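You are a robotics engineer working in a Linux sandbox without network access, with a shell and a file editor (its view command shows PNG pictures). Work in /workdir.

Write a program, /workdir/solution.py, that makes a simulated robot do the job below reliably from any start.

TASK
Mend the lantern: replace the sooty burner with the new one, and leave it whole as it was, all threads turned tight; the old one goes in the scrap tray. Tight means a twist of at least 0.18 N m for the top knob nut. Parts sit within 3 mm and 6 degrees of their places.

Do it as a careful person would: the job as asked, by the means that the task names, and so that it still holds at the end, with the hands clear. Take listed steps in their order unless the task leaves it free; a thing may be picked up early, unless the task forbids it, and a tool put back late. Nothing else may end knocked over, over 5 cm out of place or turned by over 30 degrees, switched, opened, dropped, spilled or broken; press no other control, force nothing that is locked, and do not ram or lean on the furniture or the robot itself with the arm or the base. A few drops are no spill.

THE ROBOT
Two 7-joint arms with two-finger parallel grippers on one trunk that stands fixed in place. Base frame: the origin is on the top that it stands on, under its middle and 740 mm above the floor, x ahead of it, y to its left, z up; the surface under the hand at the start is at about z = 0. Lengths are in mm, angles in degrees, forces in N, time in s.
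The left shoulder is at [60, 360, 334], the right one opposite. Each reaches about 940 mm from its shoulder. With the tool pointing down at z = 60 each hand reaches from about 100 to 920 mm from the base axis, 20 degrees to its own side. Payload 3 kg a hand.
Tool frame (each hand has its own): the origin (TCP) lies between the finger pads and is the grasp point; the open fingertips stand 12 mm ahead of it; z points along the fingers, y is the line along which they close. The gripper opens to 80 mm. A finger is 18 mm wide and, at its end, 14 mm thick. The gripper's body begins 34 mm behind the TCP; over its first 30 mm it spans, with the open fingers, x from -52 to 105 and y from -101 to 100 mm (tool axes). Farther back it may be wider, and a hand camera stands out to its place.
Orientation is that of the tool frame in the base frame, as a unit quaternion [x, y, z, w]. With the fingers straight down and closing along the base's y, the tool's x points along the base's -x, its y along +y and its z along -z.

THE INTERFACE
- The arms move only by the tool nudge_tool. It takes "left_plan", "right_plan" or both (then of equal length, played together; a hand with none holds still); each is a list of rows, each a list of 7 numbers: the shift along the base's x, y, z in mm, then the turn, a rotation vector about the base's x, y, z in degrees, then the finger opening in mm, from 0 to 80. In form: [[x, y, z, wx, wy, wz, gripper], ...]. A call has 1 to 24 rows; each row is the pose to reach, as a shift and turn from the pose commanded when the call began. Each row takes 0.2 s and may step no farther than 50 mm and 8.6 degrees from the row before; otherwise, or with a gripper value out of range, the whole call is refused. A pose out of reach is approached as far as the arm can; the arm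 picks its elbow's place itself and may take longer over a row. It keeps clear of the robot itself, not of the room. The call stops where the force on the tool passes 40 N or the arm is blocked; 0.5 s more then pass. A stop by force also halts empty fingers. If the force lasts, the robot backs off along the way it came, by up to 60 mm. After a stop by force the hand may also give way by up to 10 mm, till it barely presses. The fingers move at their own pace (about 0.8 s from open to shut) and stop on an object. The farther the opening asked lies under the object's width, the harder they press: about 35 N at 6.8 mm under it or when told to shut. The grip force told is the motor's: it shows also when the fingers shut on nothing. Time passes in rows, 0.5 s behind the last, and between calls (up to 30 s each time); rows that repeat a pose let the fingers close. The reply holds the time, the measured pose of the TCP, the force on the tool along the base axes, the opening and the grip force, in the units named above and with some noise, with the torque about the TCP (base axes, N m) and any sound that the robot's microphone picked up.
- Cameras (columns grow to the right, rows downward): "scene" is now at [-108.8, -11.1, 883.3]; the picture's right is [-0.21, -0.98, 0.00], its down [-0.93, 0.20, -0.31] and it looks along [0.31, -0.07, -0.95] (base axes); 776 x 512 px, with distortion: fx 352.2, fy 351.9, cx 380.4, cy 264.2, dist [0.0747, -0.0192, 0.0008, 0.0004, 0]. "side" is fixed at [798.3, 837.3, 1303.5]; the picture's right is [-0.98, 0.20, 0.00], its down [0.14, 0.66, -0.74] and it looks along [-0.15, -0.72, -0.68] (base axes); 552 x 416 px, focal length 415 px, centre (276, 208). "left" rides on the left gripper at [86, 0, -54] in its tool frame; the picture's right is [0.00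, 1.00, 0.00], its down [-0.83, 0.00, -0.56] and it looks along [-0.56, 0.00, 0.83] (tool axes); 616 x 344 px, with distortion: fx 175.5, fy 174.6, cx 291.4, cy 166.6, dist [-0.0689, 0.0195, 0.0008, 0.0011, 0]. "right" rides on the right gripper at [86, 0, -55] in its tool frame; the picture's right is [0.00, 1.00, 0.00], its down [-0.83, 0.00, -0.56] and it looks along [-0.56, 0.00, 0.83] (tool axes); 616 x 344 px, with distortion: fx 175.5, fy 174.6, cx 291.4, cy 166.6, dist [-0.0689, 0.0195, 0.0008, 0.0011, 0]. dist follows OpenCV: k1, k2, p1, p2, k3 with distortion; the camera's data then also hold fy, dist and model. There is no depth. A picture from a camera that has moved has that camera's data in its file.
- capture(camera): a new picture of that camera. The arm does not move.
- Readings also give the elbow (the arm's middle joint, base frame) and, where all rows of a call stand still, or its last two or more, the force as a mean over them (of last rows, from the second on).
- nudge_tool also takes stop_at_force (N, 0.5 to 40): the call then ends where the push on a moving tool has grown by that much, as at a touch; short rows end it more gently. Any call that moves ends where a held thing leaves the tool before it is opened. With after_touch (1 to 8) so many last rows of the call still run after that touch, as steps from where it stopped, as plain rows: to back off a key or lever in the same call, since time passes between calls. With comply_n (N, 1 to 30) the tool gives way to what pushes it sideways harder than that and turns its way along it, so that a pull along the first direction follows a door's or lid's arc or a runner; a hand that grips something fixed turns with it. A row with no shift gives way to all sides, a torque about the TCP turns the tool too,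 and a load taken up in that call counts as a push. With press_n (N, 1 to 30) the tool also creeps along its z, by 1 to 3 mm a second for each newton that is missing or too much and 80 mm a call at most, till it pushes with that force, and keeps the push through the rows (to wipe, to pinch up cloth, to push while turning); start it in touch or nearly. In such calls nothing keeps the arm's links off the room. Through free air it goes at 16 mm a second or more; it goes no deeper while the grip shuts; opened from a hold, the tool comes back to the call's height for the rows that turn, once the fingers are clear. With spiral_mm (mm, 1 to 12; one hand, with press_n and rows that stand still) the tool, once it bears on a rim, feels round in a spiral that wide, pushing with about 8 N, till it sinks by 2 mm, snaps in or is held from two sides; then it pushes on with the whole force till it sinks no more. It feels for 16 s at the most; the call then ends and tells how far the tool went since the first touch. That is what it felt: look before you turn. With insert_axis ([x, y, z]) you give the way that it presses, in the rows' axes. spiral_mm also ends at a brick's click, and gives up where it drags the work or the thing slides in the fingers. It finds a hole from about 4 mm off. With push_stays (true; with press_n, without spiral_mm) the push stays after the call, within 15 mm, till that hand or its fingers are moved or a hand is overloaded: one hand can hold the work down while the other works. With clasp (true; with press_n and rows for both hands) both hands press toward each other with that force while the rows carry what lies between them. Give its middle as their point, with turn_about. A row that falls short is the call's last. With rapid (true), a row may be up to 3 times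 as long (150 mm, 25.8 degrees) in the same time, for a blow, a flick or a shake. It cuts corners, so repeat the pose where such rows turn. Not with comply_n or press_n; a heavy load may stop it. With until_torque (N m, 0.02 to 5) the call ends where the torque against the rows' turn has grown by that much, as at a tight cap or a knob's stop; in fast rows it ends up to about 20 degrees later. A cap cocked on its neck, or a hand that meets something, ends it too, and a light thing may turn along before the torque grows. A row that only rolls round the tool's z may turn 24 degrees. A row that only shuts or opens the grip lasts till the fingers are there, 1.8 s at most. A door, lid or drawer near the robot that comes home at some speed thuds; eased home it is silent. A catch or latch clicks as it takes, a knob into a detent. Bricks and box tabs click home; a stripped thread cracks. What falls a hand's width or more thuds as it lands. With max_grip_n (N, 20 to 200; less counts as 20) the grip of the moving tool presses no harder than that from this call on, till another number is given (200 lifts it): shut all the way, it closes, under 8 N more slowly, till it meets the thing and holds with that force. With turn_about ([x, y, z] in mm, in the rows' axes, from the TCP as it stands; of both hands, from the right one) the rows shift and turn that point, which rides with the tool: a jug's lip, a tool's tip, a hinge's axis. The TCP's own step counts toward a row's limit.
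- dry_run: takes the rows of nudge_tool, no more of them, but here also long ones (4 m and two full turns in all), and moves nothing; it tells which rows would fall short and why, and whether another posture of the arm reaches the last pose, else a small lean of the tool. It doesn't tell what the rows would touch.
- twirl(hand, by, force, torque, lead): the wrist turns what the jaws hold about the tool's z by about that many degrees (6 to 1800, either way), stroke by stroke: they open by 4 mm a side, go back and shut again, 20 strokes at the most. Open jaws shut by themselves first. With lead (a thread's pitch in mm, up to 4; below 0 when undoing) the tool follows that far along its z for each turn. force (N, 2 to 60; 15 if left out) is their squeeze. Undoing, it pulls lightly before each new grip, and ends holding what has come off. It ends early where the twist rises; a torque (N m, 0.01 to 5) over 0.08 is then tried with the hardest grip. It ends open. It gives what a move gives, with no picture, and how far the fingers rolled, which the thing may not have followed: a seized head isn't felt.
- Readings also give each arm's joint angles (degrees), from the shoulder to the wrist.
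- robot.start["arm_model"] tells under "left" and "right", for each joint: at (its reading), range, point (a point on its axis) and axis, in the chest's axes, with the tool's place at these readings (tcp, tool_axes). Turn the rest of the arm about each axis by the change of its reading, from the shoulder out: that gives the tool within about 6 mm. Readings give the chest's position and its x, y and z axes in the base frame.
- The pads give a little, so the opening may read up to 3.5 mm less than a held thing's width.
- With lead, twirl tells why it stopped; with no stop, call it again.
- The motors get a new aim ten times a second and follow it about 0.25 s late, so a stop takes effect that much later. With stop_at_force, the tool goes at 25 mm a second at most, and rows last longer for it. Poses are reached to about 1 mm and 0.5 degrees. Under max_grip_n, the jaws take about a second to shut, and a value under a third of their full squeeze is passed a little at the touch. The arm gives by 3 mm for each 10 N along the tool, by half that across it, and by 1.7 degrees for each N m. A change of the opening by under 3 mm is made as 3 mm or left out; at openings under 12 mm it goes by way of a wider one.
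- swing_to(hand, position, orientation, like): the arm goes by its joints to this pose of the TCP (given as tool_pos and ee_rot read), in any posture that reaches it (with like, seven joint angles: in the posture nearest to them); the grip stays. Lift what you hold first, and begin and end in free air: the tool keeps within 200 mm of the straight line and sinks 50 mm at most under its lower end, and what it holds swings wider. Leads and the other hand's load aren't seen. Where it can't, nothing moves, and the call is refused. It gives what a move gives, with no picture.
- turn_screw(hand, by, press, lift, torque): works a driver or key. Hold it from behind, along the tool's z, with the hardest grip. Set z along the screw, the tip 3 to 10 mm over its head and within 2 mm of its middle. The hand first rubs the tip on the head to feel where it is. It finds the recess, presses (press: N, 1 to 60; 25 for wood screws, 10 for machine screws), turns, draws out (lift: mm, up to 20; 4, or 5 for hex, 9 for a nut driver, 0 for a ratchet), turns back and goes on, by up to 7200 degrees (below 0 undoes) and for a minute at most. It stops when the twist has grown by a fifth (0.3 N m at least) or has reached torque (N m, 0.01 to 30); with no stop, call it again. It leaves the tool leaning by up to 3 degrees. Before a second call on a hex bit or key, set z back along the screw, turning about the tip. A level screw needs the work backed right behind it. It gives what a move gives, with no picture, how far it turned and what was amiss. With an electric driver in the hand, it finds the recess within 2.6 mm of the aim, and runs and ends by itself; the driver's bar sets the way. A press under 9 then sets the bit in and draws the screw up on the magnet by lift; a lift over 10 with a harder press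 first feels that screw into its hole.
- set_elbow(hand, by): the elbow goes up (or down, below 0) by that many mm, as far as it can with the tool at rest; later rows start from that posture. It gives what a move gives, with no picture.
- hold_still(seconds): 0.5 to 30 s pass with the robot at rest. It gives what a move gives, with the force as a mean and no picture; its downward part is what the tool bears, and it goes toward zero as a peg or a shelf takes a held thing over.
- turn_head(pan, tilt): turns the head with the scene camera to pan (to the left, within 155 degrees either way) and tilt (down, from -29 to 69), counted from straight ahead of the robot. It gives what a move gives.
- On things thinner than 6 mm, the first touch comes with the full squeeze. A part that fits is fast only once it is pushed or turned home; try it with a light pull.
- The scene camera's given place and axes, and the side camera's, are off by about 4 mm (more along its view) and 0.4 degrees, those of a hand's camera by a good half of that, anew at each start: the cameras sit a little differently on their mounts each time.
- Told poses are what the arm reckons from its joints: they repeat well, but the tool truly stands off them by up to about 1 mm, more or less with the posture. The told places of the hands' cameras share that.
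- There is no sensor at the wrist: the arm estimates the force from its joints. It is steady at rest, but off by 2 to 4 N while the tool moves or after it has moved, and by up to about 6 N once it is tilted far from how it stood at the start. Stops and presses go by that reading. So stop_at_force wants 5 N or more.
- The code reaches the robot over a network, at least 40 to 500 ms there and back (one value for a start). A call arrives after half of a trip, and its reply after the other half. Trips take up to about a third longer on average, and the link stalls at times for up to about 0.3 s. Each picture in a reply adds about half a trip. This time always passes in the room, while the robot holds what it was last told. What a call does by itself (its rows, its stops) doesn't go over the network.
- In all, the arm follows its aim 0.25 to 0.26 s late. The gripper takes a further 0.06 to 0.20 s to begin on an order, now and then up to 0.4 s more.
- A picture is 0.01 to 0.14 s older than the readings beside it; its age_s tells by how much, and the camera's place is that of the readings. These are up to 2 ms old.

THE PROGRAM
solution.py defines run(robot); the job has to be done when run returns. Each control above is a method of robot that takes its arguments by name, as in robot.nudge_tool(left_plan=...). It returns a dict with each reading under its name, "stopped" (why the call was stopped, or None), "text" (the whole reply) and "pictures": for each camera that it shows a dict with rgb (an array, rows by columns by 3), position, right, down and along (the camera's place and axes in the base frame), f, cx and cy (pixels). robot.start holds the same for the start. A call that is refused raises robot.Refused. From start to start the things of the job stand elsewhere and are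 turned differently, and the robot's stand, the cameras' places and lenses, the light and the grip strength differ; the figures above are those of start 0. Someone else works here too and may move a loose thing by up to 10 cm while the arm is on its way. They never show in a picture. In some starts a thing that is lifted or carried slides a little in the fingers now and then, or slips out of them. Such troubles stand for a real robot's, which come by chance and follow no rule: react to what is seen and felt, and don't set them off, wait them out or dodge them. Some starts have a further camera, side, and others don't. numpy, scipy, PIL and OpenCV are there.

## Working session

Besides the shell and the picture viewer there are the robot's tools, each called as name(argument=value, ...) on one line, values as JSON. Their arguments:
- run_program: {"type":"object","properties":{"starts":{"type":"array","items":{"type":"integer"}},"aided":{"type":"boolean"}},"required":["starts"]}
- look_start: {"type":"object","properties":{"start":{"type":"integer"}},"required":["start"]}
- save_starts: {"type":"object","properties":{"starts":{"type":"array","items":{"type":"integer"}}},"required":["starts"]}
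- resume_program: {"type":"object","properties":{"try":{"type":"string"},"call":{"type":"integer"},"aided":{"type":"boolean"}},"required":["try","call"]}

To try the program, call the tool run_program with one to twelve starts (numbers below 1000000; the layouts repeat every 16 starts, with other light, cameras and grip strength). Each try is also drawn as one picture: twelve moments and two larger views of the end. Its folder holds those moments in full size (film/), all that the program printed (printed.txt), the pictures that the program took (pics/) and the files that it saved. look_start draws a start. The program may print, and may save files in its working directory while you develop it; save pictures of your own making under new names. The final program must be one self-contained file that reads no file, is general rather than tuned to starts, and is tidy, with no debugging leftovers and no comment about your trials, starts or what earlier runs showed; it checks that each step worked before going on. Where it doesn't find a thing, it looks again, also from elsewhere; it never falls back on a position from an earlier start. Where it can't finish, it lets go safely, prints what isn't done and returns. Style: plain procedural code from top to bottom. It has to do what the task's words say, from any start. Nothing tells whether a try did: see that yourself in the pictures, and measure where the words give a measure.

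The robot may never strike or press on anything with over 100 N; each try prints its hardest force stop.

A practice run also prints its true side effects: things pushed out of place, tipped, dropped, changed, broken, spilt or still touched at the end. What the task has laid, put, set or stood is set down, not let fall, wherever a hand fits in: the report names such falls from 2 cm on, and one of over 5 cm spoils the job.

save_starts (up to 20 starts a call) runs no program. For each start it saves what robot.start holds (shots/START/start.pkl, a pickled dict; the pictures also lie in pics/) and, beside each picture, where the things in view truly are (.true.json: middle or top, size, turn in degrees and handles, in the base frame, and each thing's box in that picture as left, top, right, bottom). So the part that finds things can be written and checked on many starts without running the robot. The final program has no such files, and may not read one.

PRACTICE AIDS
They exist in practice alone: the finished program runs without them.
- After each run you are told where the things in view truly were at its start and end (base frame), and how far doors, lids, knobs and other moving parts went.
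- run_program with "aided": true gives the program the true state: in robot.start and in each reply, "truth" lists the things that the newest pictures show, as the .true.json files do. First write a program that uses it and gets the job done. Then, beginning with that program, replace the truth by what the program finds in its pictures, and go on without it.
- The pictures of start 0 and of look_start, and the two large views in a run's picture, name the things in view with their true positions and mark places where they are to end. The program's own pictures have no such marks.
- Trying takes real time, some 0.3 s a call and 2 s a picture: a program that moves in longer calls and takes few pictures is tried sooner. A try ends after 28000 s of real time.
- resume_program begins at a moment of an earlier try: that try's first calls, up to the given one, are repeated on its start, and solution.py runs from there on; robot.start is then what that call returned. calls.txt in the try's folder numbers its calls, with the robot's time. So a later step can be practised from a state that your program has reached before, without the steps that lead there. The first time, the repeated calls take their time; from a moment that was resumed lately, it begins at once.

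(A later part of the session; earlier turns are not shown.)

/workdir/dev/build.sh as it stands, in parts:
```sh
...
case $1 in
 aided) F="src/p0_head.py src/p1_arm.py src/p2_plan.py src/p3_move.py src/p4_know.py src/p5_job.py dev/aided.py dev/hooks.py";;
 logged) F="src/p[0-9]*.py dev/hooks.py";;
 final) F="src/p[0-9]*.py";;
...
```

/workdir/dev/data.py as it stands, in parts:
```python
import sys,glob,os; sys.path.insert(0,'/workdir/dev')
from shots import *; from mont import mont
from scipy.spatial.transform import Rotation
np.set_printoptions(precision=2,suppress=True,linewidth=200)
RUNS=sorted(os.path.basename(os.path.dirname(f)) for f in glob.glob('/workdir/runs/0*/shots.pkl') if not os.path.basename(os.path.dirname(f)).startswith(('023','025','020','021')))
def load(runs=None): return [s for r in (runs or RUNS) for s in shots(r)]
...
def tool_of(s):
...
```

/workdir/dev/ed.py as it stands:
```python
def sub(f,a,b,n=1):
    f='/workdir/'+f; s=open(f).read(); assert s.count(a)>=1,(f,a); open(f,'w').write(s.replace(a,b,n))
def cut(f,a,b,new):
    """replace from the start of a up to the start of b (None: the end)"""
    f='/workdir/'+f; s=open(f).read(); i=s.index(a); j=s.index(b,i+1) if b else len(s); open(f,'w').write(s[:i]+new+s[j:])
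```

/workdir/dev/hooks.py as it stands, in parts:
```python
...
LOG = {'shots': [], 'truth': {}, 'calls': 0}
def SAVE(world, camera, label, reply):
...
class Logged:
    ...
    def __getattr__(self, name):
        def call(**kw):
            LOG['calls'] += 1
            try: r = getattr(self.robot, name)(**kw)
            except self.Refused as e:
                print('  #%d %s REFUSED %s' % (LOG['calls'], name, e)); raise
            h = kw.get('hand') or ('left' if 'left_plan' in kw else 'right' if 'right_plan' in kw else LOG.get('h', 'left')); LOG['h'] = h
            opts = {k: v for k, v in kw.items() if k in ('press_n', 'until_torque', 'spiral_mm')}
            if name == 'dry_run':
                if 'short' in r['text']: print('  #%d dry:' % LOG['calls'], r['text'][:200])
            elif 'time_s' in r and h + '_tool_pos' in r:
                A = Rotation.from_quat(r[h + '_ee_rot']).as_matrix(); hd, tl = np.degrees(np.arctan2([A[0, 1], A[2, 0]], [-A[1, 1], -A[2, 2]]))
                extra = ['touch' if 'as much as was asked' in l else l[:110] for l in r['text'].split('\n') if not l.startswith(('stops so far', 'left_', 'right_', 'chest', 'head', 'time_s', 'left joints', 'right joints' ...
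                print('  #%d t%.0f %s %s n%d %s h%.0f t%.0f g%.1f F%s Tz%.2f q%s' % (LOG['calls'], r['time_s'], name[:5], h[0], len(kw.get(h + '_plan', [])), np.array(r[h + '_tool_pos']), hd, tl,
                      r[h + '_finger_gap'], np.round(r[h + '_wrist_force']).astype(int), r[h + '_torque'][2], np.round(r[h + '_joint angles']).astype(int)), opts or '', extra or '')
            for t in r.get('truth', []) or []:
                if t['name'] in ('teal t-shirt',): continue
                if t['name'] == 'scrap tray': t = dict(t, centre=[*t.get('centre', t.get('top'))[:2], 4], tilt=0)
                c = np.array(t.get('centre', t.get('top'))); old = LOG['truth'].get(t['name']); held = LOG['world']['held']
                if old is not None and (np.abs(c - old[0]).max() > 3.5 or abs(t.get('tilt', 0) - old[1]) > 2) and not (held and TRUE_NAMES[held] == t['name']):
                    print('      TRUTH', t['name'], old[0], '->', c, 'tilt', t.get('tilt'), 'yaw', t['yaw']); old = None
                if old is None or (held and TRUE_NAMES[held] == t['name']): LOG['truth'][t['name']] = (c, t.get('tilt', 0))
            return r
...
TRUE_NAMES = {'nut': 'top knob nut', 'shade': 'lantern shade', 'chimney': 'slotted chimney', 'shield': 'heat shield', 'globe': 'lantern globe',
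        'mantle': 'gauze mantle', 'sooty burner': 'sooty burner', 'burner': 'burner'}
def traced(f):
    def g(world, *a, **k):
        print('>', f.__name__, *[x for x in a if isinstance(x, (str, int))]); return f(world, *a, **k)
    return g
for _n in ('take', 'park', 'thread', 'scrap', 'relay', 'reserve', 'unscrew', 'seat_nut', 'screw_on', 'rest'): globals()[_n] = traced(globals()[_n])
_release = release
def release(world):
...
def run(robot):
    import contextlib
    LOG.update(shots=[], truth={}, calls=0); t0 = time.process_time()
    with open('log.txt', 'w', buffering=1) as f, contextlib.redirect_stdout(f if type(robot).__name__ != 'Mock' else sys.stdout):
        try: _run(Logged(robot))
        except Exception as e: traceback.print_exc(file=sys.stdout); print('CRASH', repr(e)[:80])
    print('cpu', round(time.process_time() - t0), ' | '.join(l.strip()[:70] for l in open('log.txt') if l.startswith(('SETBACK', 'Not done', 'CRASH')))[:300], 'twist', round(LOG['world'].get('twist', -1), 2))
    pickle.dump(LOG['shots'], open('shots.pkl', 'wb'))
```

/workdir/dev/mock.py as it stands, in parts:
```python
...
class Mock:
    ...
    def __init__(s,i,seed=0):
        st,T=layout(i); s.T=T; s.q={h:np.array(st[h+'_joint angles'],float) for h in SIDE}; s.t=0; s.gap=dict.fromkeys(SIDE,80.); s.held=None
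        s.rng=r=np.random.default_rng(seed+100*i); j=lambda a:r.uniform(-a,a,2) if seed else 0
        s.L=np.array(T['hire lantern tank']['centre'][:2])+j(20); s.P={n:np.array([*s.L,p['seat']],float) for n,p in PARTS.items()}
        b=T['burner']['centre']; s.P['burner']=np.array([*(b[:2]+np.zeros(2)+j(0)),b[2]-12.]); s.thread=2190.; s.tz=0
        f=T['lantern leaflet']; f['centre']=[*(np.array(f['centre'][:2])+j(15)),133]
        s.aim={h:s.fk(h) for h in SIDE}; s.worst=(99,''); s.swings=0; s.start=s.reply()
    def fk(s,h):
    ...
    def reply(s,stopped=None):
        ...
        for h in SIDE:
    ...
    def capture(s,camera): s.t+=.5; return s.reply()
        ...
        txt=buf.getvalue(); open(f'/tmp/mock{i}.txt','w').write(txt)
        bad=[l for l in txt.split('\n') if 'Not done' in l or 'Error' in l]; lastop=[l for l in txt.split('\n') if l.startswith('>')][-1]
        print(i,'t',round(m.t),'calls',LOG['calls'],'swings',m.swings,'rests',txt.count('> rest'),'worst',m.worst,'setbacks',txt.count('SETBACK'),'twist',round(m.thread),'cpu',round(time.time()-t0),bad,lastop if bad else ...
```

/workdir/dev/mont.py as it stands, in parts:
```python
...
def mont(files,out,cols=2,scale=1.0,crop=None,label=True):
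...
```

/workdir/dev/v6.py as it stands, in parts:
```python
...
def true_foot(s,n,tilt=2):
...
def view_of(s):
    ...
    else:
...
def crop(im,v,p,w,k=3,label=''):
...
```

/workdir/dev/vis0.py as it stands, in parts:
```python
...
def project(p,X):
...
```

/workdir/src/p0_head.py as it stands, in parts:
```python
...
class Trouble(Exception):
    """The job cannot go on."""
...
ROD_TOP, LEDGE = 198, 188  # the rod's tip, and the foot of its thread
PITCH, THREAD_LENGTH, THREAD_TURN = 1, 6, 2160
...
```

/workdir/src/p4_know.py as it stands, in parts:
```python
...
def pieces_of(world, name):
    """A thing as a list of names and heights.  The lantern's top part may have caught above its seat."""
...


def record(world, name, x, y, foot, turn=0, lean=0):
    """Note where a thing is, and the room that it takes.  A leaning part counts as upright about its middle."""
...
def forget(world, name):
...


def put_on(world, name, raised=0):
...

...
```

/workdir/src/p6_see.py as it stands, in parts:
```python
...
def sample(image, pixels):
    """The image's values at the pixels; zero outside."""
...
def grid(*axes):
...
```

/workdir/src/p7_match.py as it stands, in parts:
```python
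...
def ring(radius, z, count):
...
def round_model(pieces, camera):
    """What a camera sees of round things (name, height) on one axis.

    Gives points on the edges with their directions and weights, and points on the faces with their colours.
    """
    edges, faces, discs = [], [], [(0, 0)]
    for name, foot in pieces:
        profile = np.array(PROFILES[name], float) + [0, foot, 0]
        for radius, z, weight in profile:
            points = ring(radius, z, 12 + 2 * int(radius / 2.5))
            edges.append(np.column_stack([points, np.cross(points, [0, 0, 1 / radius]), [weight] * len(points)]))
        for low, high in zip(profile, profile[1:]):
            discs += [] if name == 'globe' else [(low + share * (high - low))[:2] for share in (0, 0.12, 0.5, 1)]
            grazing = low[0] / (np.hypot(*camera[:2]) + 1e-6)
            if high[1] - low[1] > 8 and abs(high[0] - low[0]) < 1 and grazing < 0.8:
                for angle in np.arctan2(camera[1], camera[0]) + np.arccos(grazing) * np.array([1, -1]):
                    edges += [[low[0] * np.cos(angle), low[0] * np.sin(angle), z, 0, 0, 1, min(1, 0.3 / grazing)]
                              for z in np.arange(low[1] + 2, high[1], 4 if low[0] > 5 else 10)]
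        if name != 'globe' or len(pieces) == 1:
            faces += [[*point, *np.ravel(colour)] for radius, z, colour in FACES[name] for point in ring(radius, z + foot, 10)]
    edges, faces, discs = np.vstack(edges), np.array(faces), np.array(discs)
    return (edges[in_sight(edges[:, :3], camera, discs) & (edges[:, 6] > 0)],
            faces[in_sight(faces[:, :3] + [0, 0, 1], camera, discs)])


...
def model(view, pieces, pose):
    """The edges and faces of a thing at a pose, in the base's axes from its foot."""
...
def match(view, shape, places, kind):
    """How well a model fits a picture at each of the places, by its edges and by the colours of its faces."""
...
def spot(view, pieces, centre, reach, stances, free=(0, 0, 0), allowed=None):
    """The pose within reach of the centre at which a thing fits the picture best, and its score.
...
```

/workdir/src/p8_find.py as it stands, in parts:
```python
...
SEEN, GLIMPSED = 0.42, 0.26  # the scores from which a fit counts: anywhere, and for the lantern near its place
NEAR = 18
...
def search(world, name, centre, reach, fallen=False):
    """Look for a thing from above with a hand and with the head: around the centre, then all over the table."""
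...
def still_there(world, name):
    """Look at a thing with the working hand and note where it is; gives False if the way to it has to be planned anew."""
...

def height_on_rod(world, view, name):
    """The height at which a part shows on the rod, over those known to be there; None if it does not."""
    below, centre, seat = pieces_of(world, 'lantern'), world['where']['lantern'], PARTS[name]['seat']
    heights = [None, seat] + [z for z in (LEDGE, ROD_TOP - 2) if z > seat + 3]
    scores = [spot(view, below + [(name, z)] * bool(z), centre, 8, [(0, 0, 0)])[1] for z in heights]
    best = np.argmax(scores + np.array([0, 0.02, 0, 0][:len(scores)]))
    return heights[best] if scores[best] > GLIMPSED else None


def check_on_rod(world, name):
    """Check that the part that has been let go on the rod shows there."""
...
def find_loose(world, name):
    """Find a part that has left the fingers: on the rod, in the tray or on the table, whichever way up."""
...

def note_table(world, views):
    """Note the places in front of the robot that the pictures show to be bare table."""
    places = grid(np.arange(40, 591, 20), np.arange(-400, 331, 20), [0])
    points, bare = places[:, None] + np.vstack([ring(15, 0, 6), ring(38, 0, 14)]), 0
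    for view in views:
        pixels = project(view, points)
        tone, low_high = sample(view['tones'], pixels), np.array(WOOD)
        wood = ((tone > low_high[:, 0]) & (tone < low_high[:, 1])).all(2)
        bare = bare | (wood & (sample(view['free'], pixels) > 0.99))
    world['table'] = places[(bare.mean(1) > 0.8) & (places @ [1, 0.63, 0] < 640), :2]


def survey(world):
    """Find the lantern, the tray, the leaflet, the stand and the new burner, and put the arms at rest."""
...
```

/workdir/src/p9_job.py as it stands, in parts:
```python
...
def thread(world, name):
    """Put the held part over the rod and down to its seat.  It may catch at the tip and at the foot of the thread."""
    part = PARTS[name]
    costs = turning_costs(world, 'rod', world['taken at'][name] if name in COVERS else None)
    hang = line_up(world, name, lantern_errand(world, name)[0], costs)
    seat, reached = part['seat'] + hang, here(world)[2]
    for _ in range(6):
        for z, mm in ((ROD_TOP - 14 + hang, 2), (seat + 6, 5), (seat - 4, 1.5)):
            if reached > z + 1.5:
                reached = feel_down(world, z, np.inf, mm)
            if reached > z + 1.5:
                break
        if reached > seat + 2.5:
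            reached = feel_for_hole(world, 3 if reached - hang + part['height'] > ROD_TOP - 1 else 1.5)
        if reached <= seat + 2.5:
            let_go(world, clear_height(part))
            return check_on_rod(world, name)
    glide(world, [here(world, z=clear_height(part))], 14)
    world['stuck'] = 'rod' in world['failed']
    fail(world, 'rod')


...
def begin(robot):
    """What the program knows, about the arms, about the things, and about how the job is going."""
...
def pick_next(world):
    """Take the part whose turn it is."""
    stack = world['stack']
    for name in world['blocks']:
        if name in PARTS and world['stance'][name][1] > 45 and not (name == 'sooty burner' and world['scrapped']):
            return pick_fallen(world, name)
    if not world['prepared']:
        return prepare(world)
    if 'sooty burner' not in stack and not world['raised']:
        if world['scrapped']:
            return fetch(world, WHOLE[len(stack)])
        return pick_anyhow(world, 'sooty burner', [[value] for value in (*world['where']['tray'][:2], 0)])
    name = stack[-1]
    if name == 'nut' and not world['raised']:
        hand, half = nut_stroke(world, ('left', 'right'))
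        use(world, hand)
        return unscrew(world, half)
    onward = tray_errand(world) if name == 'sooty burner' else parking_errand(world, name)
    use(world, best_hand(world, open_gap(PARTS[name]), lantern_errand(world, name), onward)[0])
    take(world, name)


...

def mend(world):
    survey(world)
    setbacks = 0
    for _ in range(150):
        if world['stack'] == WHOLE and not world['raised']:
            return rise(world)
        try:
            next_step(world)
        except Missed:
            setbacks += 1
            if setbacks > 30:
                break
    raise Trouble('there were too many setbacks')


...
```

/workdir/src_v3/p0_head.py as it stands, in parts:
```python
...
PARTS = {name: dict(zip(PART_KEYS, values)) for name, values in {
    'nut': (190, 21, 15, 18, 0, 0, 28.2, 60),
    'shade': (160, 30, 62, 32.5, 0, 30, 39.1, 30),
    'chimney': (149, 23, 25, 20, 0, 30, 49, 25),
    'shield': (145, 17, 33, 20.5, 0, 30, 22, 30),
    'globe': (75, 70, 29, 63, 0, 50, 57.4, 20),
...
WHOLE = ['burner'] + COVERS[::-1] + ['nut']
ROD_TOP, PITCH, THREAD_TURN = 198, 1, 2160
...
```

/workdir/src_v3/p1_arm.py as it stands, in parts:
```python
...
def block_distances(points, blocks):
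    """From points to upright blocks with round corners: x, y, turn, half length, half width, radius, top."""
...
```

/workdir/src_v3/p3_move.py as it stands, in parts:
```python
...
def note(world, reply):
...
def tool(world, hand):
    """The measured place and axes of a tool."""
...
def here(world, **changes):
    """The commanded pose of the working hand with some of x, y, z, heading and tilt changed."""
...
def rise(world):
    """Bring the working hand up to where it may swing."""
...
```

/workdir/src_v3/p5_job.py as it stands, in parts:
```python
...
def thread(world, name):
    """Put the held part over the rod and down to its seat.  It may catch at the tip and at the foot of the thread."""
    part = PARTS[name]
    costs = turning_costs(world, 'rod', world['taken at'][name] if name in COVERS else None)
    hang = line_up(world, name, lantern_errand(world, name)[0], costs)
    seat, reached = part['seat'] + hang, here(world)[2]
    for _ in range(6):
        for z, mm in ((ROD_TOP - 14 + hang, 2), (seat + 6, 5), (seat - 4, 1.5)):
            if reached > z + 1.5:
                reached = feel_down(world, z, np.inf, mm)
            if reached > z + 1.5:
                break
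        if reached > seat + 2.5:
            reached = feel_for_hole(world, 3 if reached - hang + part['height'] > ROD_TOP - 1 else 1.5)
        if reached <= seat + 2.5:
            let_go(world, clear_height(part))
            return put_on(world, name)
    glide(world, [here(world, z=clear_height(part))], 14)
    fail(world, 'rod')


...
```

```bash
cd /workdir; ls src
cat > dev/v16.py <<'P'
from v6 import *
# height_on_rod: part present ('after X', 'look X' on stack) and absent
def world_of(s,stack):
    w={'stack':list(stack),'raised':0,'where':{},'stance':{},'blocks':{},'refuted':{}}; record(w,'lantern',*true_foot(s,'lantern',3)+[1.5,-1,0]); return w
R={}
for s in S:
    if s['held'] or true_foot(s,'lantern',3) is None: continue
    k,n=(s['label'].split(' ',1)+[''])[:2]
    if not(k=='after' or (k=='look' and n in s['stack'])): continue
    v=view_of(s); st=s['stack']
    def scores(w,name):
        below=pieces_of(w,'lantern'); seat=PARTS[name]['seat']; hs=[None,seat]+[z for z in (LEDGE,ROD_TOP-2) if z>seat+3]
        return [spot(v,below+[(name,z)]*bool(z),w['where']['lantern'],8,[(0,0,0)])[1] for z in hs]
    q=scores(world_of(s,st[:-1]),st[-1]); R.setdefault(('there',st[-1]),[]).append([q[1]-q[0],q[1]-max(q[2:]),q[1]])
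    if len(st)<7:
        nx=WHOLE[len(st)]; q=scores(world_of(s,st),nx); R.setdefault(('absent',nx),[]).append([q[0]-q[1],q[0]-max(q[2:]),q[0]])
for k,r in sorted(R.items()): r=np.array(r); print(k,len(r),'min',r.min(0),'median',np.median(r,0))
P
cd dev; time OMP_NUM_THREADS=1 python3 v16.py
```

```text
p0_head.py
p1_arm.py
p2_plan.py
p3_move.py
p4_know.py
p6_see.py
p7_match.py
p8_find.py
p9_job.py
('absent', 'chimney') 29 min [0.03 0.15 0.52] median [0.08 0.21 0.59]
('absent', 'globe') 29 min [0.01 0.06 0.49] median [0.03 0.1  0.69]
('absent', 'mantle') 29 min [0.18 0.2  0.65] median [0.22 0.27 0.73]
('absent', 'nut') 31 min [0.26 0.29 0.69] median [0.32 0.33 0.79]
('absent', 'shade') 30 min [0.44 0.49 0.55] median [0.5  0.54 0.6 ]
('absent', 'shield') 29 min [-0.12 -0.04  0.45] median [0.1  0.18 0.63]
('there', 'burner') 13 min [-0.06  0.16  0.65] median [0.02 0.22 0.72]
('there', 'chimney') 30 min [-0.    0.14  0.55] median [0.08 0.23 0.6 ]
('there', 'globe') 29 min [-0.05  0.02  0.45] median [-0.    0.09  0.63]
('there', 'mantle') 29 min [0.13 0.05 0.49] median [0.3  0.17 0.69]
('there', 'nut') 26 min [0.05 0.14 0.49] median [0.22 0.19 0.75]
('there', 'shade') 31 min [0.53 0.52 0.69] median [0.64 0.62 0.79]
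('there', 'shield') 29 min [0.38 0.16 0.52] median [0.45 0.27 0.59]
('there', 'sooty burner') 16 min [-0.06  0.    0.7 ] median [0.03 0.08 0.73]
real	0m38.378s
user	0m36.049s
sys	0m1.238s
```

```bash
cd /workdir; sed -i "s/if name != 'globe' or len(pieces) == 1:/if name != 'globe' or foot == 0:/; s/edges, faces, discs = np.vstack(edges), np.array(faces), np.array(discs)/edges, faces, discs = np.vstack(edges), np.reshape(faces, (-1, 9)), np.array(discs)/" src/p7_match.py; cd dev; python3 - <<'P'
from ed import *
cut('dev/v16.py',"    def scores(w,name):","for k,r in sorted","""    def scores(w,name):
        seat=PARTS[name]['seat']; hs=[seat]+[z for z in (LEDGE,ROD_TOP-2) if z>seat+3]
        return [spot(v,[(name,z)],w['where']['lantern'],5,[(0,0,0)])[1] for z in hs]
    q=scores(world_of(s,st[:-1]),st[-1]); R.setdefault((st[-1],'there'),[]).append([q[0],q[0]-max(q[1:])])
    if len(st)<7:
        nx=WHOLE[len(st)]; q=scores(world_of(s,st),nx); R.setdefault((nx,'absent'),[]).append([q[0],max(q[1:])])
""")
sub('dev/v16.py',"'median',np.median(r,0)","'median',np.median(r,0),'max',r.max(0)")
P
time OMP_NUM_THREADS=1 python3 v16.py
```

```text
('burner', 'there') 13 min [0.42 0.08] median [0.53 0.17] max [0.64 0.3 ]
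('chimney', 'absent') 29 min [0.22 0.07] median [0.31 0.11] max [0.35 0.2 ]
('chimney', 'there') 30 min [0.39 0.19] median [0.57 0.36] max [0.69 0.6 ]
('globe', 'absent') 29 min [0.49 0.23] median [0.6  0.35] max [0.66 0.47]
('globe', 'there') 29 min [0.66 0.26] median [0.75 0.37] max [0.82 0.45]
('mantle', 'absent') 29 min [0.18 0.19] median [0.23 0.22] max [0.32 0.25]
('mantle', 'there') 29 min [ 0.27 -0.04] median [0.62 0.3 ] max [0.82 0.54]
('nut', 'absent') 31 min [0.13 0.1 ] median [0.15 0.16] max [0.18 0.18]
('nut', 'there') 26 min [0.36 0.05] median [0.74 0.12] max [0.8  0.44]
('shade', 'absent') 30 min [0.03 0.01] median [0.06 0.04] max [0.09 0.08]
('shade', 'there') 31 min [0.75 0.6 ] median [0.87 0.71] max [0.89 0.76]
('shield', 'absent') 29 min [0.37 0.24] median [0.46 0.39] max [0.54 0.47]
('shield', 'there') 29 min [0.46 0.24] median [0.56 0.4 ] max [0.67 0.54]
('sooty burner', 'there') 16 min [ 0.45 -0.18] median [ 0.52 -0.03] max [0.67 0.11]
real	0m15.665s
user	0m14.459s
sys	0m0.855s
```

```bash
cd /workdir/dev; python3 - <<'P'
from ed import *
cut('dev/v16.py',"    def scores(w,name):","    q=scores(world_of(s,st[:-1])","""    def scores(w,name):
        seat=PARTS[name]['seat']; hs=[seat]+[z for z in (LEDGE,ROD_TOP-2) if z>seat+3]; out=[]
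        for z in hs:
            pose=spot(v,pieces_of(w,'lantern')+[(name,z)],w['where']['lantern'],8,[(0,0,0)])[0]
            e,f=model(v,[(name,z)],pose); e=e[e[:,2]>z+2]
            out.append(match(v,(e,f),pose[:3]+grid([-.7,0,.7],[-.7,0,.7],[0]),'plain').max())
        return out
""")
P
time OMP_NUM_THREADS=1 python3 v16.py
```

```text
('burner', 'there') 13 min [0.4  0.12] median [0.53 0.2 ] max [0.64 0.31]
('chimney', 'absent') 29 min [0.2  0.03] median [0.28 0.08] max [0.39 0.14]
('chimney', 'there') 30 min [0.34 0.2 ] median [0.52 0.42] max [0.68 0.61]
('globe', 'absent') 29 min [0.49 0.04] median [0.59 0.13] max [0.69 0.25]
('globe', 'there') 29 min [0.68 0.47] median [0.76 0.6 ] max [0.82 0.77]
('mantle', 'absent') 29 min [0.16 0.13] median [0.22 0.19] max [0.31 0.25]
('mantle', 'there') 29 min [0.28 0.09] median [0.62 0.33] max [0.82 0.53]
('nut', 'absent') 31 min [0.06 0.02] median [0.09 0.05] max [0.09 0.07]
('nut', 'there') 26 min [0.37 0.35] median [0.73 0.52] max [0.79 0.72]
('shade', 'absent') 30 min [0.03 0.03] median [0.06 0.05] max [0.08 0.11]
('shade', 'there') 31 min [0.75 0.55] median [0.86 0.7 ] max [0.89 0.75]
('shield', 'absent') 29 min [0.36 0.35] median [0.46 0.4 ] max [0.54 0.48]
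('shield', 'there') 29 min [0.43 0.21] median [0.54 0.41] max [0.67 0.54]
('sooty burner', 'there') 16 min [ 0.45 -0.2 ] median [0.52 0.  ] max [0.65 0.17]
real	0m32.914s
user	0m31.419s
sys	0m0.812s
```

```bash
cd /workdir; python3 - <<'P'
import sys; sys.path.insert(0,'/workdir/dev')
from ed import *
F='src/p8_find.py'; J='src/p9_job.py'
cut(F,"def height_on_rod","def note_table",'''def find_loose(world, name, on_rod=True):
    """Find a part that has left the fingers: on the rod, in the tray or on the table, whichever way up.

    A part that seems to be on the rod counts as raised, so that it is gripped again.
    """
    view, place, lantern = look(world, world['hand']), here(world)[:2], world['where']['lantern']
    forget(world, name)
    world['left at'].pop(name, None)
    world['failed'].pop(name, None)
    if on_rod and np.linalg.norm(place - lantern[:2]) < 120:
        seat = PARTS[name]['seat']
        heights = [seat + THREAD_LENGTH] if name == 'nut' else [seat + 0.1, LEDGE]
        scores = [spot(view, [(name, z)], lantern, 5, [(0, 0, 0)])[1] - 0.2 * (z == LEDGE) for z in heights]
        if max(scores) > GLIMPSED:
            return put_on(world, name, heights[np.argmax(scores)] - seat)
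    if not (sight(world, view, name, place, NEAR) or sight(world, view, name, place, 250, True)):
        search(world, name, place, 300, True)
    if name == 'sooty burner':
        world['scrapped'] = block_distances(world['where'][name] - [0, 0, 99], world['blocks']['tray'])[0] < 0


''')
sub(J,"return check_on_rod(world, name)","return put_on(world, name)")
sub(J,"""    name = stack[-1]
    if name == 'nut' and not""","""    name = stack[-1]
    if world['raised'] and name in world['failed']:
        return find_loose(world, name, on_rod=False)
    if name == 'nut' and not""")
sub(J,"""            return rise(world)
""","""            return finish(world)
""")
sub(J,"def mend(world):",'''def finish(world):
    """Take the hand away and see that the lantern stands whole."""
    world['whole'] = still_there(world, 'lantern') or still_there(world, 'lantern')
    rise(world)


def mend(world):''')
P
cat > dev/aided.py <<'P'

# ================================================================ development only: truth in place of vision
TRUE = {'nut': 'top knob nut', 'shade': 'lantern shade', 'chimney': 'slotted chimney', 'shield': 'heat shield', 'globe': 'lantern globe',
        'mantle': 'gauze mantle', 'sooty burner': 'sooty burner', 'burner': 'burner', 'lantern': 'hire lantern tank', 'tray': 'scrap tray',
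        'leaflet': 'lantern leaflet', 'stand': 'spare part stand'}
def truth_of(reply): return {t['name']: t for t in reply.get('truth', [])}
def note_mounts(world): pass
def view_of(world, camera, picture): return {'T': truth_of(world['robot'].start), 'place': np.zeros(3)}
def look(world, camera):
    T = truth_of(world['robot'].capture(camera=camera))
    if world['held'] and camera == world['hand']:
        t = T[TRUE[world['held']]]; world['offset'] = np.array([*t['centre'][:2], t['foot_top_z'][0]]) - tool(world, camera)[0]
    return {'T': T, 'place': np.zeros(3)}
def spot(view, pieces, centre, reach, stances):
    t = view['T'][TRUE[pieces[0][0]]]
    return None, float(np.linalg.norm(np.array(t['centre'][:2]) - centre[:2]) < reach and abs(t['foot_top_z'][0] - pieces[0][1]) < 4)
def sight(world, view, name, centre, reach, fallen=False):
    t = view['T'].get(TRUE[name])
    if t is None: return False
    c = np.array(t.get('centre', t.get('top'))); lean = t.get('tilt', 0) if name in PARTS else 0
    if np.linalg.norm(c[:2] - centre[:2]) > reach or (lean > 45 and not fallen): return False
    record(world, name, c[0], c[1], c[2] - PARTS[name]['height'] / 2 if name in PARTS else 0, t['yaw'], lean); return True
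def note_table(world, views):
    x, y = (g.ravel() for g in np.mgrid[40:591:20, -400:331:20]); a = np.radians(world['stance']['leaflet'][0]); c = world['where']['leaflet']
    uv = lambda x, y: ((x - c[0]) * np.cos(a) + (y - c[1]) * np.sin(a), (y - c[1]) * np.cos(a) - (x - c[0]) * np.sin(a))
    (u, v), (u0, v0) = uv(x, y), uv(-108, -11); s = (55 - v0) / (v - v0); hidden = (v > 0) & (np.abs(u0 + s * (u - u0)) < 235) & (883 * (1 - s) < 300)
    world['table'] = np.column_stack([x, y])[(x + .63 * y < 640) & ~hidden]
P
python3 - <<'P'
import sys; sys.path.insert(0,'/workdir/dev')
from ed import *
H='dev/hooks.py'
sub(H,"""            h = kw.get('hand')""","""            if name == 'capture':
                LOG['T'] = {t['name']: t for t in r.get('truth') or []}
                if r['pictures']: SAVE(LOG['world'], kw['camera'], LOG['op'], r)
            h = kw.get('hand')""")
sub(H,"""        print('>', f.__name__, *[x for x in a if isinstance(x, (str, int))]); return""","""        LOG['op'] = ' '.join([f.__name__] + [str(x) for x in a if isinstance(x, (str, int))]); print('>', LOG['op']); return""")
sub(H,"'screw_on', 'rest')","'screw_on', 'rest', 'survey', 'search', 'find_loose', 'pick_fallen', 'pick_anyhow', 'finish', 'let_go_safely')")
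sub(H,"_release = release","""TRUE_ALL = dict(TRUE_NAMES, lantern='hire lantern tank', tray='scrap tray', leaflet='lantern leaflet', stand='spare part stand')
_spot, _sight, _look = spot, sight, look
def spot(*a, **k):
    r = _spot(*a, **k); LOG['score'] = r[1]; return r
def true_place(name):
    t = LOG.get('T', {}).get(TRUE_ALL[name])
    if t is None: return None
    c = np.array(t.get('centre', t.get('top')), float); a = np.radians(t['yaw'])
    return np.array([*(c[:2] - (name == 'lantern') * np.array([np.cos(a), np.sin(a)])), c[2] - PARTS[name]['height'] / 2 if name in PARTS else 0])
def sight(world, view, name, centre, reach, fallen=False):
    r = _sight(world, view, name, centre, reach, fallen); p = true_place(name)
    print('    SIGHT', view.get('camera'), name, 'reach', reach, 'F' * fallen, 'ok' if r else 'NO', '%.2f' % LOG.get('score', 1), *([world['where'][name], np.array(world['stance'][name], float)] if r else []),
          *(['err', world['where'][name] - p] if r and p is not None else ['true', p])); return r
def look(world, camera):
    v = _look(world, camera)
    if world['held'] and camera == world['hand']:
        p = true_place(world['held']); o = world['offset']
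        print('    HELD', world['held'], o, '%.2f' % LOG.get('score', 1), *(['err', o + v['tcp'] - p] if p is not None and o is not None and 'tcp' in v else []))
    return v
_release = release""")
sub(H,"('SETBACK', 'Not done', 'CRASH')","('SETBACK', 'Not done', 'CRASH', 'Stopped')")
sub(H,"LOG.update(shots=[], truth={}, calls=0)","LOG.update(shots=[], truth={}, calls=0, op='', T={t['name']: t for t in robot.start.get('truth') or []})")
sub('dev/build.sh','F="src/p0_head.py src/p1_arm.py src/p2_plan.py src/p3_move.py src/p4_know.py src/p5_job.py dev/aided.py dev/hooks.py"','F="src/p[0-9]*.py dev/aided.py dev/hooks.py"')
sub('dev/mock.py',"s.start=s.reply()","s.start=dict(s.reply(),pictures={'scene':None})")
sub('dev/mock.py',"if 'Not done' in l or 'Error' in l","if 'Not done' in l or 'Error' in l or 'Stopped' in l")
sub('src/p9_job.py',"""    world['whole'] = still_there(world, 'lantern') or still_there(world, 'lantern')
    rise(world)
""","""    whole = sight(world, look(world, world['hand']), 'lantern', world['where']['lantern'], NEAR)
    rise(world)
    if not whole:
        raise Trouble('the lantern does not look whole')
""")
P
sed -i 's/F="src\/p\[0-9\]\*.py/set -f; F="src\/p[0-9]*.py/' dev/build.sh; cat dev/build.sh | sed -n 4,8p; dev/build.sh aided dev/sol_mock.py; cd dev; (OMP_NUM_THREADS=1 python3 mock.py 0 0 1 2 3 4 5 6 7 8 9 10 11 12 13 14 15 > /tmp/m0.txt 2>&1 &)
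cat > v17.py <<'P'
from v6 import *
view_of=real_view_of
exec(open('/workdir/src/p9_job.py').read())
# the survey, replayed from recorded pictures
ims=[]
for run in sorted({s['run'] for s in S}):
    P={s['label']:s for s in S if s['run']==run and s['label'] in('survey','survey rest','find burner')}
    if len(P)<3: continue
    class Rob: start=dict(P['survey']['reply'],pictures={'scene':P['survey']['picture']})
    w=begin(Rob); m=M[run,'right']; w['mount']['right']=m[:3],Rotation.from_rotvec(m[3:]).as_matrix()
    note_mounts=rest=lambda *a:None; V=[]
    def shot(k,cam): note(w,P[k]['reply']); V.append(view_of(w,cam,P[k]['picture'])); return V[-1]
    look=lambda w,c:shot('survey rest','scene'); look_from_above=lambda *a:shot('find burner','right')
    t0=time.time()
    try: survey(w)
    except Trouble as t: print(run,t); continue
    T={**P['survey']['T'],**P['survey rest']['T'],**P['find burner']['T']}
    print(run,'shift',w['scene shift'][:2].round(),*['%s %.1f'%(n[:4],np.linalg.norm(w['where'][n][:2]-T[TRUE[n]].get('centre',T[TRUE[n]].get('top'))[:2])) for n in('leaflet','lantern','tray','stand','burner')],'z %.0f/%.0f lean %.0f/%d'%(w['where']['burner'][2],T['burner']['centre'][2]-12,w['stance']['burner'][1],T['burner']['tilt']),len(w['table']),'%.0fs'%(time.time()-t0))
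    im=lab(P['survey rest'])
    for p in project(V[0],np.c_[w['table'],0*w['table'][:,0]]): cv2.circle(im,tuple(p.round().astype(int).tolist()),1,(0,255,0),-1)
    ims.append(im[100:430,100:700])
mont(ims[:12],'/workdir/pics/a.png',3,.85)
P
OMP_NUM_THREADS=1 python3 v17.py
```

```text
case $1 in
 aided) set -f; F="src/p[0-9]*.py dev/aided.py dev/hooks.py";;
 logged) set -f; F="src/p[0-9]*.py dev/hooks.py";;
 final) set -f; F="src/p[0-9]*.py";;
esac
1858 dev/sol_mock.pyTraceback (most recent call last):
  File "/workdir/dev/v17.py", line 15, in <module>
    try: survey(w)
         ~~~~~~^^^
  File "<string>", line 198, in survey
  File "<string>", line 14, in note_mounts
KeyError: 'left'
```

View /workdir/pics/a.png

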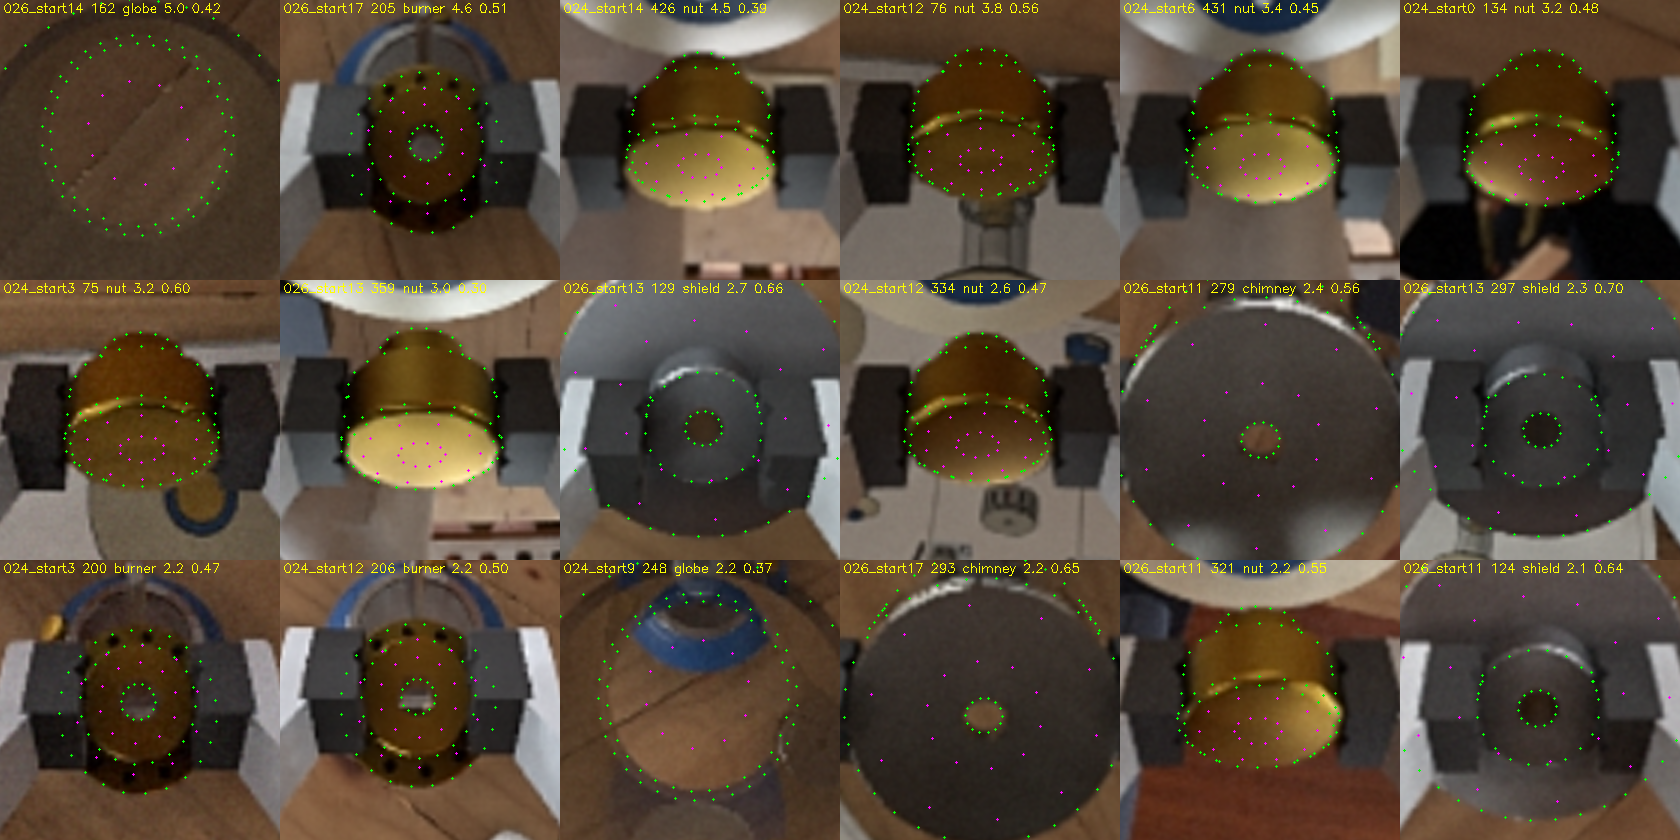

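```bash
cd /workdir/dev; sed -i "s|^view_of=real_view_of||; s|^exec(open('/workdir/src/p9_job.py').read())|for f in sorted(glob.glob('/workdir/src/p*.py')): exec(open(f).read())|" v17.py; OMP_NUM_THREADS=1 python3 v17.py
```

```text
022_start1 shift [  2. -12.] leaf 2.3 lant 0.6 tray 1.8 stan 2.4 burn 1.6 z 9/9 lean 0/0 500 7s
022_start2 shift [3. 2.] leaf 2.1 lant 0.8 tray 6.3 stan 1.7 burn 2.0 z 6/6 lean 27/27 473 9s
022_start7 shift [-5. -8.] leaf 2.1 lant 16.0 tray 9.8 stan 3.6 burn 2.8 z 0/0 lean 0/0 522 8s
024_start0 the burner is nowhere to be seen
024_start10 shift [ 1. -8.] leaf 1.2 lant 7.2 tray 2.5 stan 1.3 burn 1.1 z 9/9 lean 0/0 464 7s
024_start12 shift [ -1. -10.] leaf 2.4 lant 7.1 tray 0.2 stan 0.3 burn 0.4 z 9/9 lean 0/0 449 8s
024_start14 shift [ 6. -4.] leaf 2.5 lant 6.0 tray 3.6 stan 2.8 burn 2.4 z 0/0 lean 0/0 391 8s
024_start3 shift [ 3. -0.] leaf 1.1 lant 5.9 tray 1.4 stan 2.2 burn 2.7 z 9/9 lean 0/0 507 6s
024_start4 shift [-4. -1.] leaf 2.2 lant 8.3 tray 12.9 stan 2.1 burn 2.4 z 9/9 lean 0/0 417 9s
024_start5 shift [-2. -2.] leaf 1.2 lant 9.3 tray 2.8 stan 0.2 burn 2.3 z 7/9 lean 16/0 402 8s
024_start6 shift [-9.  2.] leaf 3.1 lant 7.1 tray 0.3 stan 2.2 burn 2.3 z 9/9 lean 0/0 447 7s
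024_start8 shift [2. 4.] leaf 3.2 lant 6.5 tray 8.0 stan 2.6 burn 2.5 z 9/9 lean 0/0 506 6s
024_start9 shift [-2. -2.] leaf 0.7 lant 0.5 tray 1.5 stan 1.4 burn 2.0 z 9/9 lean 0/0 486 6s
026_start11 shift [  2. -15.] leaf 1.4 lant 14.9 tray 5.9 stan 3.4 burn 2.1 z 9/9 lean 0/0 507 7s
026_start13 shift [ 5. -7.] leaf 3.0 lant 2.8 tray 2.8 stan 1.5 burn 0.3 z 9/9 lean 0/0 552 7s
026_start14 shift [ 6. -4.] leaf 2.4 lant 6.4 tray 3.2 stan 2.8 burn 2.9 z 0/0 lean 0/0 389 7s
026_start15 shift [-3.  0.] leaf 1.9 lant 2.8 tray 2.2 stan 2.5 burn 1.2 z 9/7 lean 0/29 422 7s
026_start17 shift [ 0. -3.] leaf 2.6 lant 0.3 tray 4.4 stan 2.4 burn 1.6 z 9/9 lean 0/0 500 7s
026_start18 shift [-2. -4.] leaf 3.3 lant 2.2 tray 12.3 stan 2.5 burn 1.6 z 6/6 lean 20/27 485 6s
026_start23 shift [-12.   1.] leaf 2.3 lant 7.7 tray 6.5 stan 4.1 burn 4.4 z 0/0 lean 0/0 506 9s
026_start4 shift [-5. -0.] leaf 2.7 lant 7.9 tray 12.8 stan 2.5 burn 2.9 z 9/9 lean 0/0 421 9s
```

View /workdir/pics/a.png

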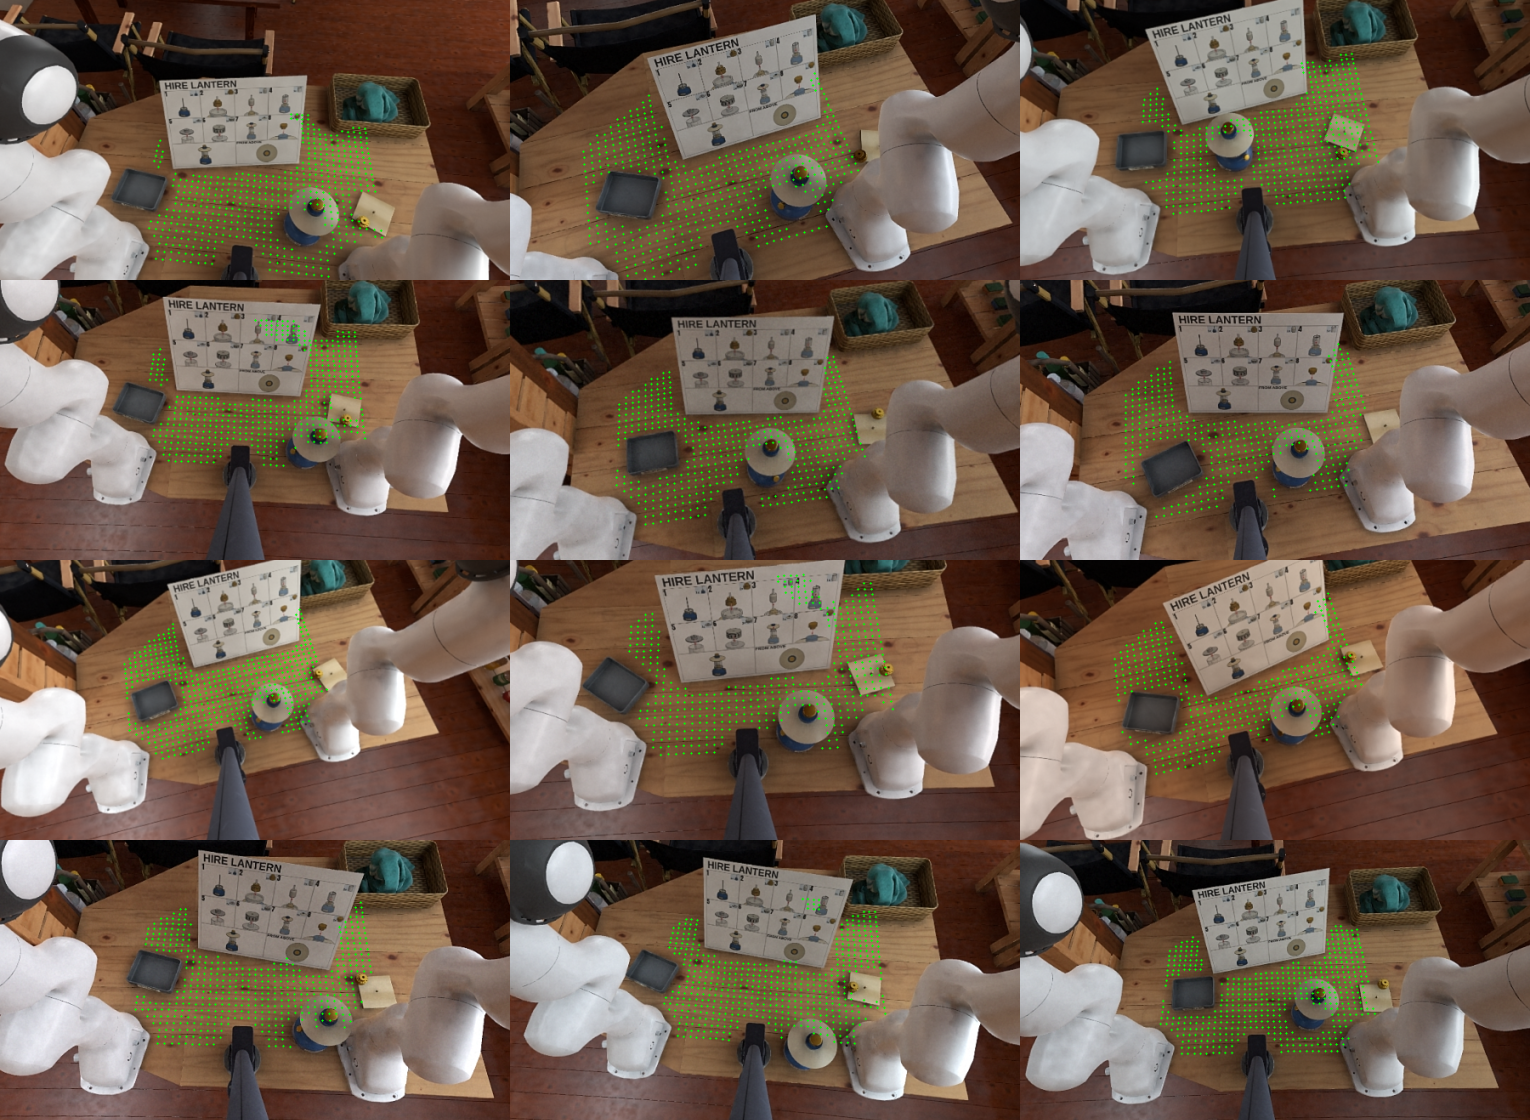

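```bash
cd /workdir/dev; cat > v18.py <<'P'
from v6 import *
ims=[]; A=[]
for s in S:
    if s['label'] in('find burner','look burner'):
        p=true_foot(s,'burner',35)
        if p is None: continue
        v=view_of(s); pts=p+np.vstack([ring(7.5,24,10),ring(13,14,10)]); t=sample(v['tones'],project(v,pts[None]))[0]
        ok=((t>np.array(BRASS)[:,0])&(t<np.array(BRASS)[:,1])).all(1).mean(); A.append([ok,*np.median(t,0)])
        if ok<.6 or (s['T']['burner']['tilt']>10):
            print(s['run'],s['call'],s['label'],ok,np.median(t,0),s['T']['burner']['tilt'])
            ims.append(crop(cv2.resize(s['picture']['rgb'][:,:,::-1],None,fx=4,fy=4,interpolation=cv2.INTER_CUBIC),v,p+[0,0,12],110,4,'%s %d %.1f'%(s['run'],s['call'],ok)))
print(np.percentile(A,[0,5,50,95,100],axis=0)); mont(ims,'/workdir/pics/a.png',7)
P
OMP_NUM_THREADS=1 python3 v18.py; cat /tmp/m0.txt
```

```text
022_start2 13 find burner 1.0 [-0.86  0.06 -0.33] 27
022_start2 17 look burner 1.0 [-1.04  0.07 -0.41] 27
024_start0 12 find burner 0.45 [-0.28 -0.14  0.69] 23
024_start0 15 look burner 0.2 [ 0.29 -0.18 -0.83] 0
026_start15 12 find burner 1.0 [-0.85  0.11 -0.41] 29
026_start15 16 look burner 1.0 [-1.12  0.12 -0.69] 29
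026_start18 13 find burner 1.0 [-0.67  0.06 -0.25] 27
026_start18 17 look burner 0.95 [-0.96  0.08 -0.55] 27
[[ 0.2  -1.33 -0.18 -1.  ]
 [ 0.9  -1.27 -0.04 -0.82]
 [ 1.   -1.09  0.1  -0.57]
 [ 1.   -0.6   0.23  0.01]
 [ 1.    0.29  0.32  0.73]]
0 t 977 calls 593 swings 60 rests 8 worst (-6, 'stand8:-6', 17) setbacks 0 twist 2210 cpu 41 [] 
1 t 722 calls 409 swings 41 rests 8 worst (-8, 'self8-2:-8', 20) setbacks 0 twist 2208 cpu 28 [] 
2 t 758 calls 465 swings 28 rests 4 worst (-4, 'self8-2:-4', 21) setbacks 0 twist 2210 cpu 26 [] 
3 t 697 calls 400 swings 34 rests 4 worst (-3, 'stand8:-3', 18) setbacks 0 twist 2208 cpu 30 [] 
4 t 821 calls 450 swings 58 rests 8 worst (-2, 'q4:-2', 232) setbacks 0 twist 2208 cpu 37 [] 
5 t 810 calls 435 swings 67 rests 10 worst (1, 'other8-2:1', 369) setbacks 0 twist 2208 cpu 32 [] 
```

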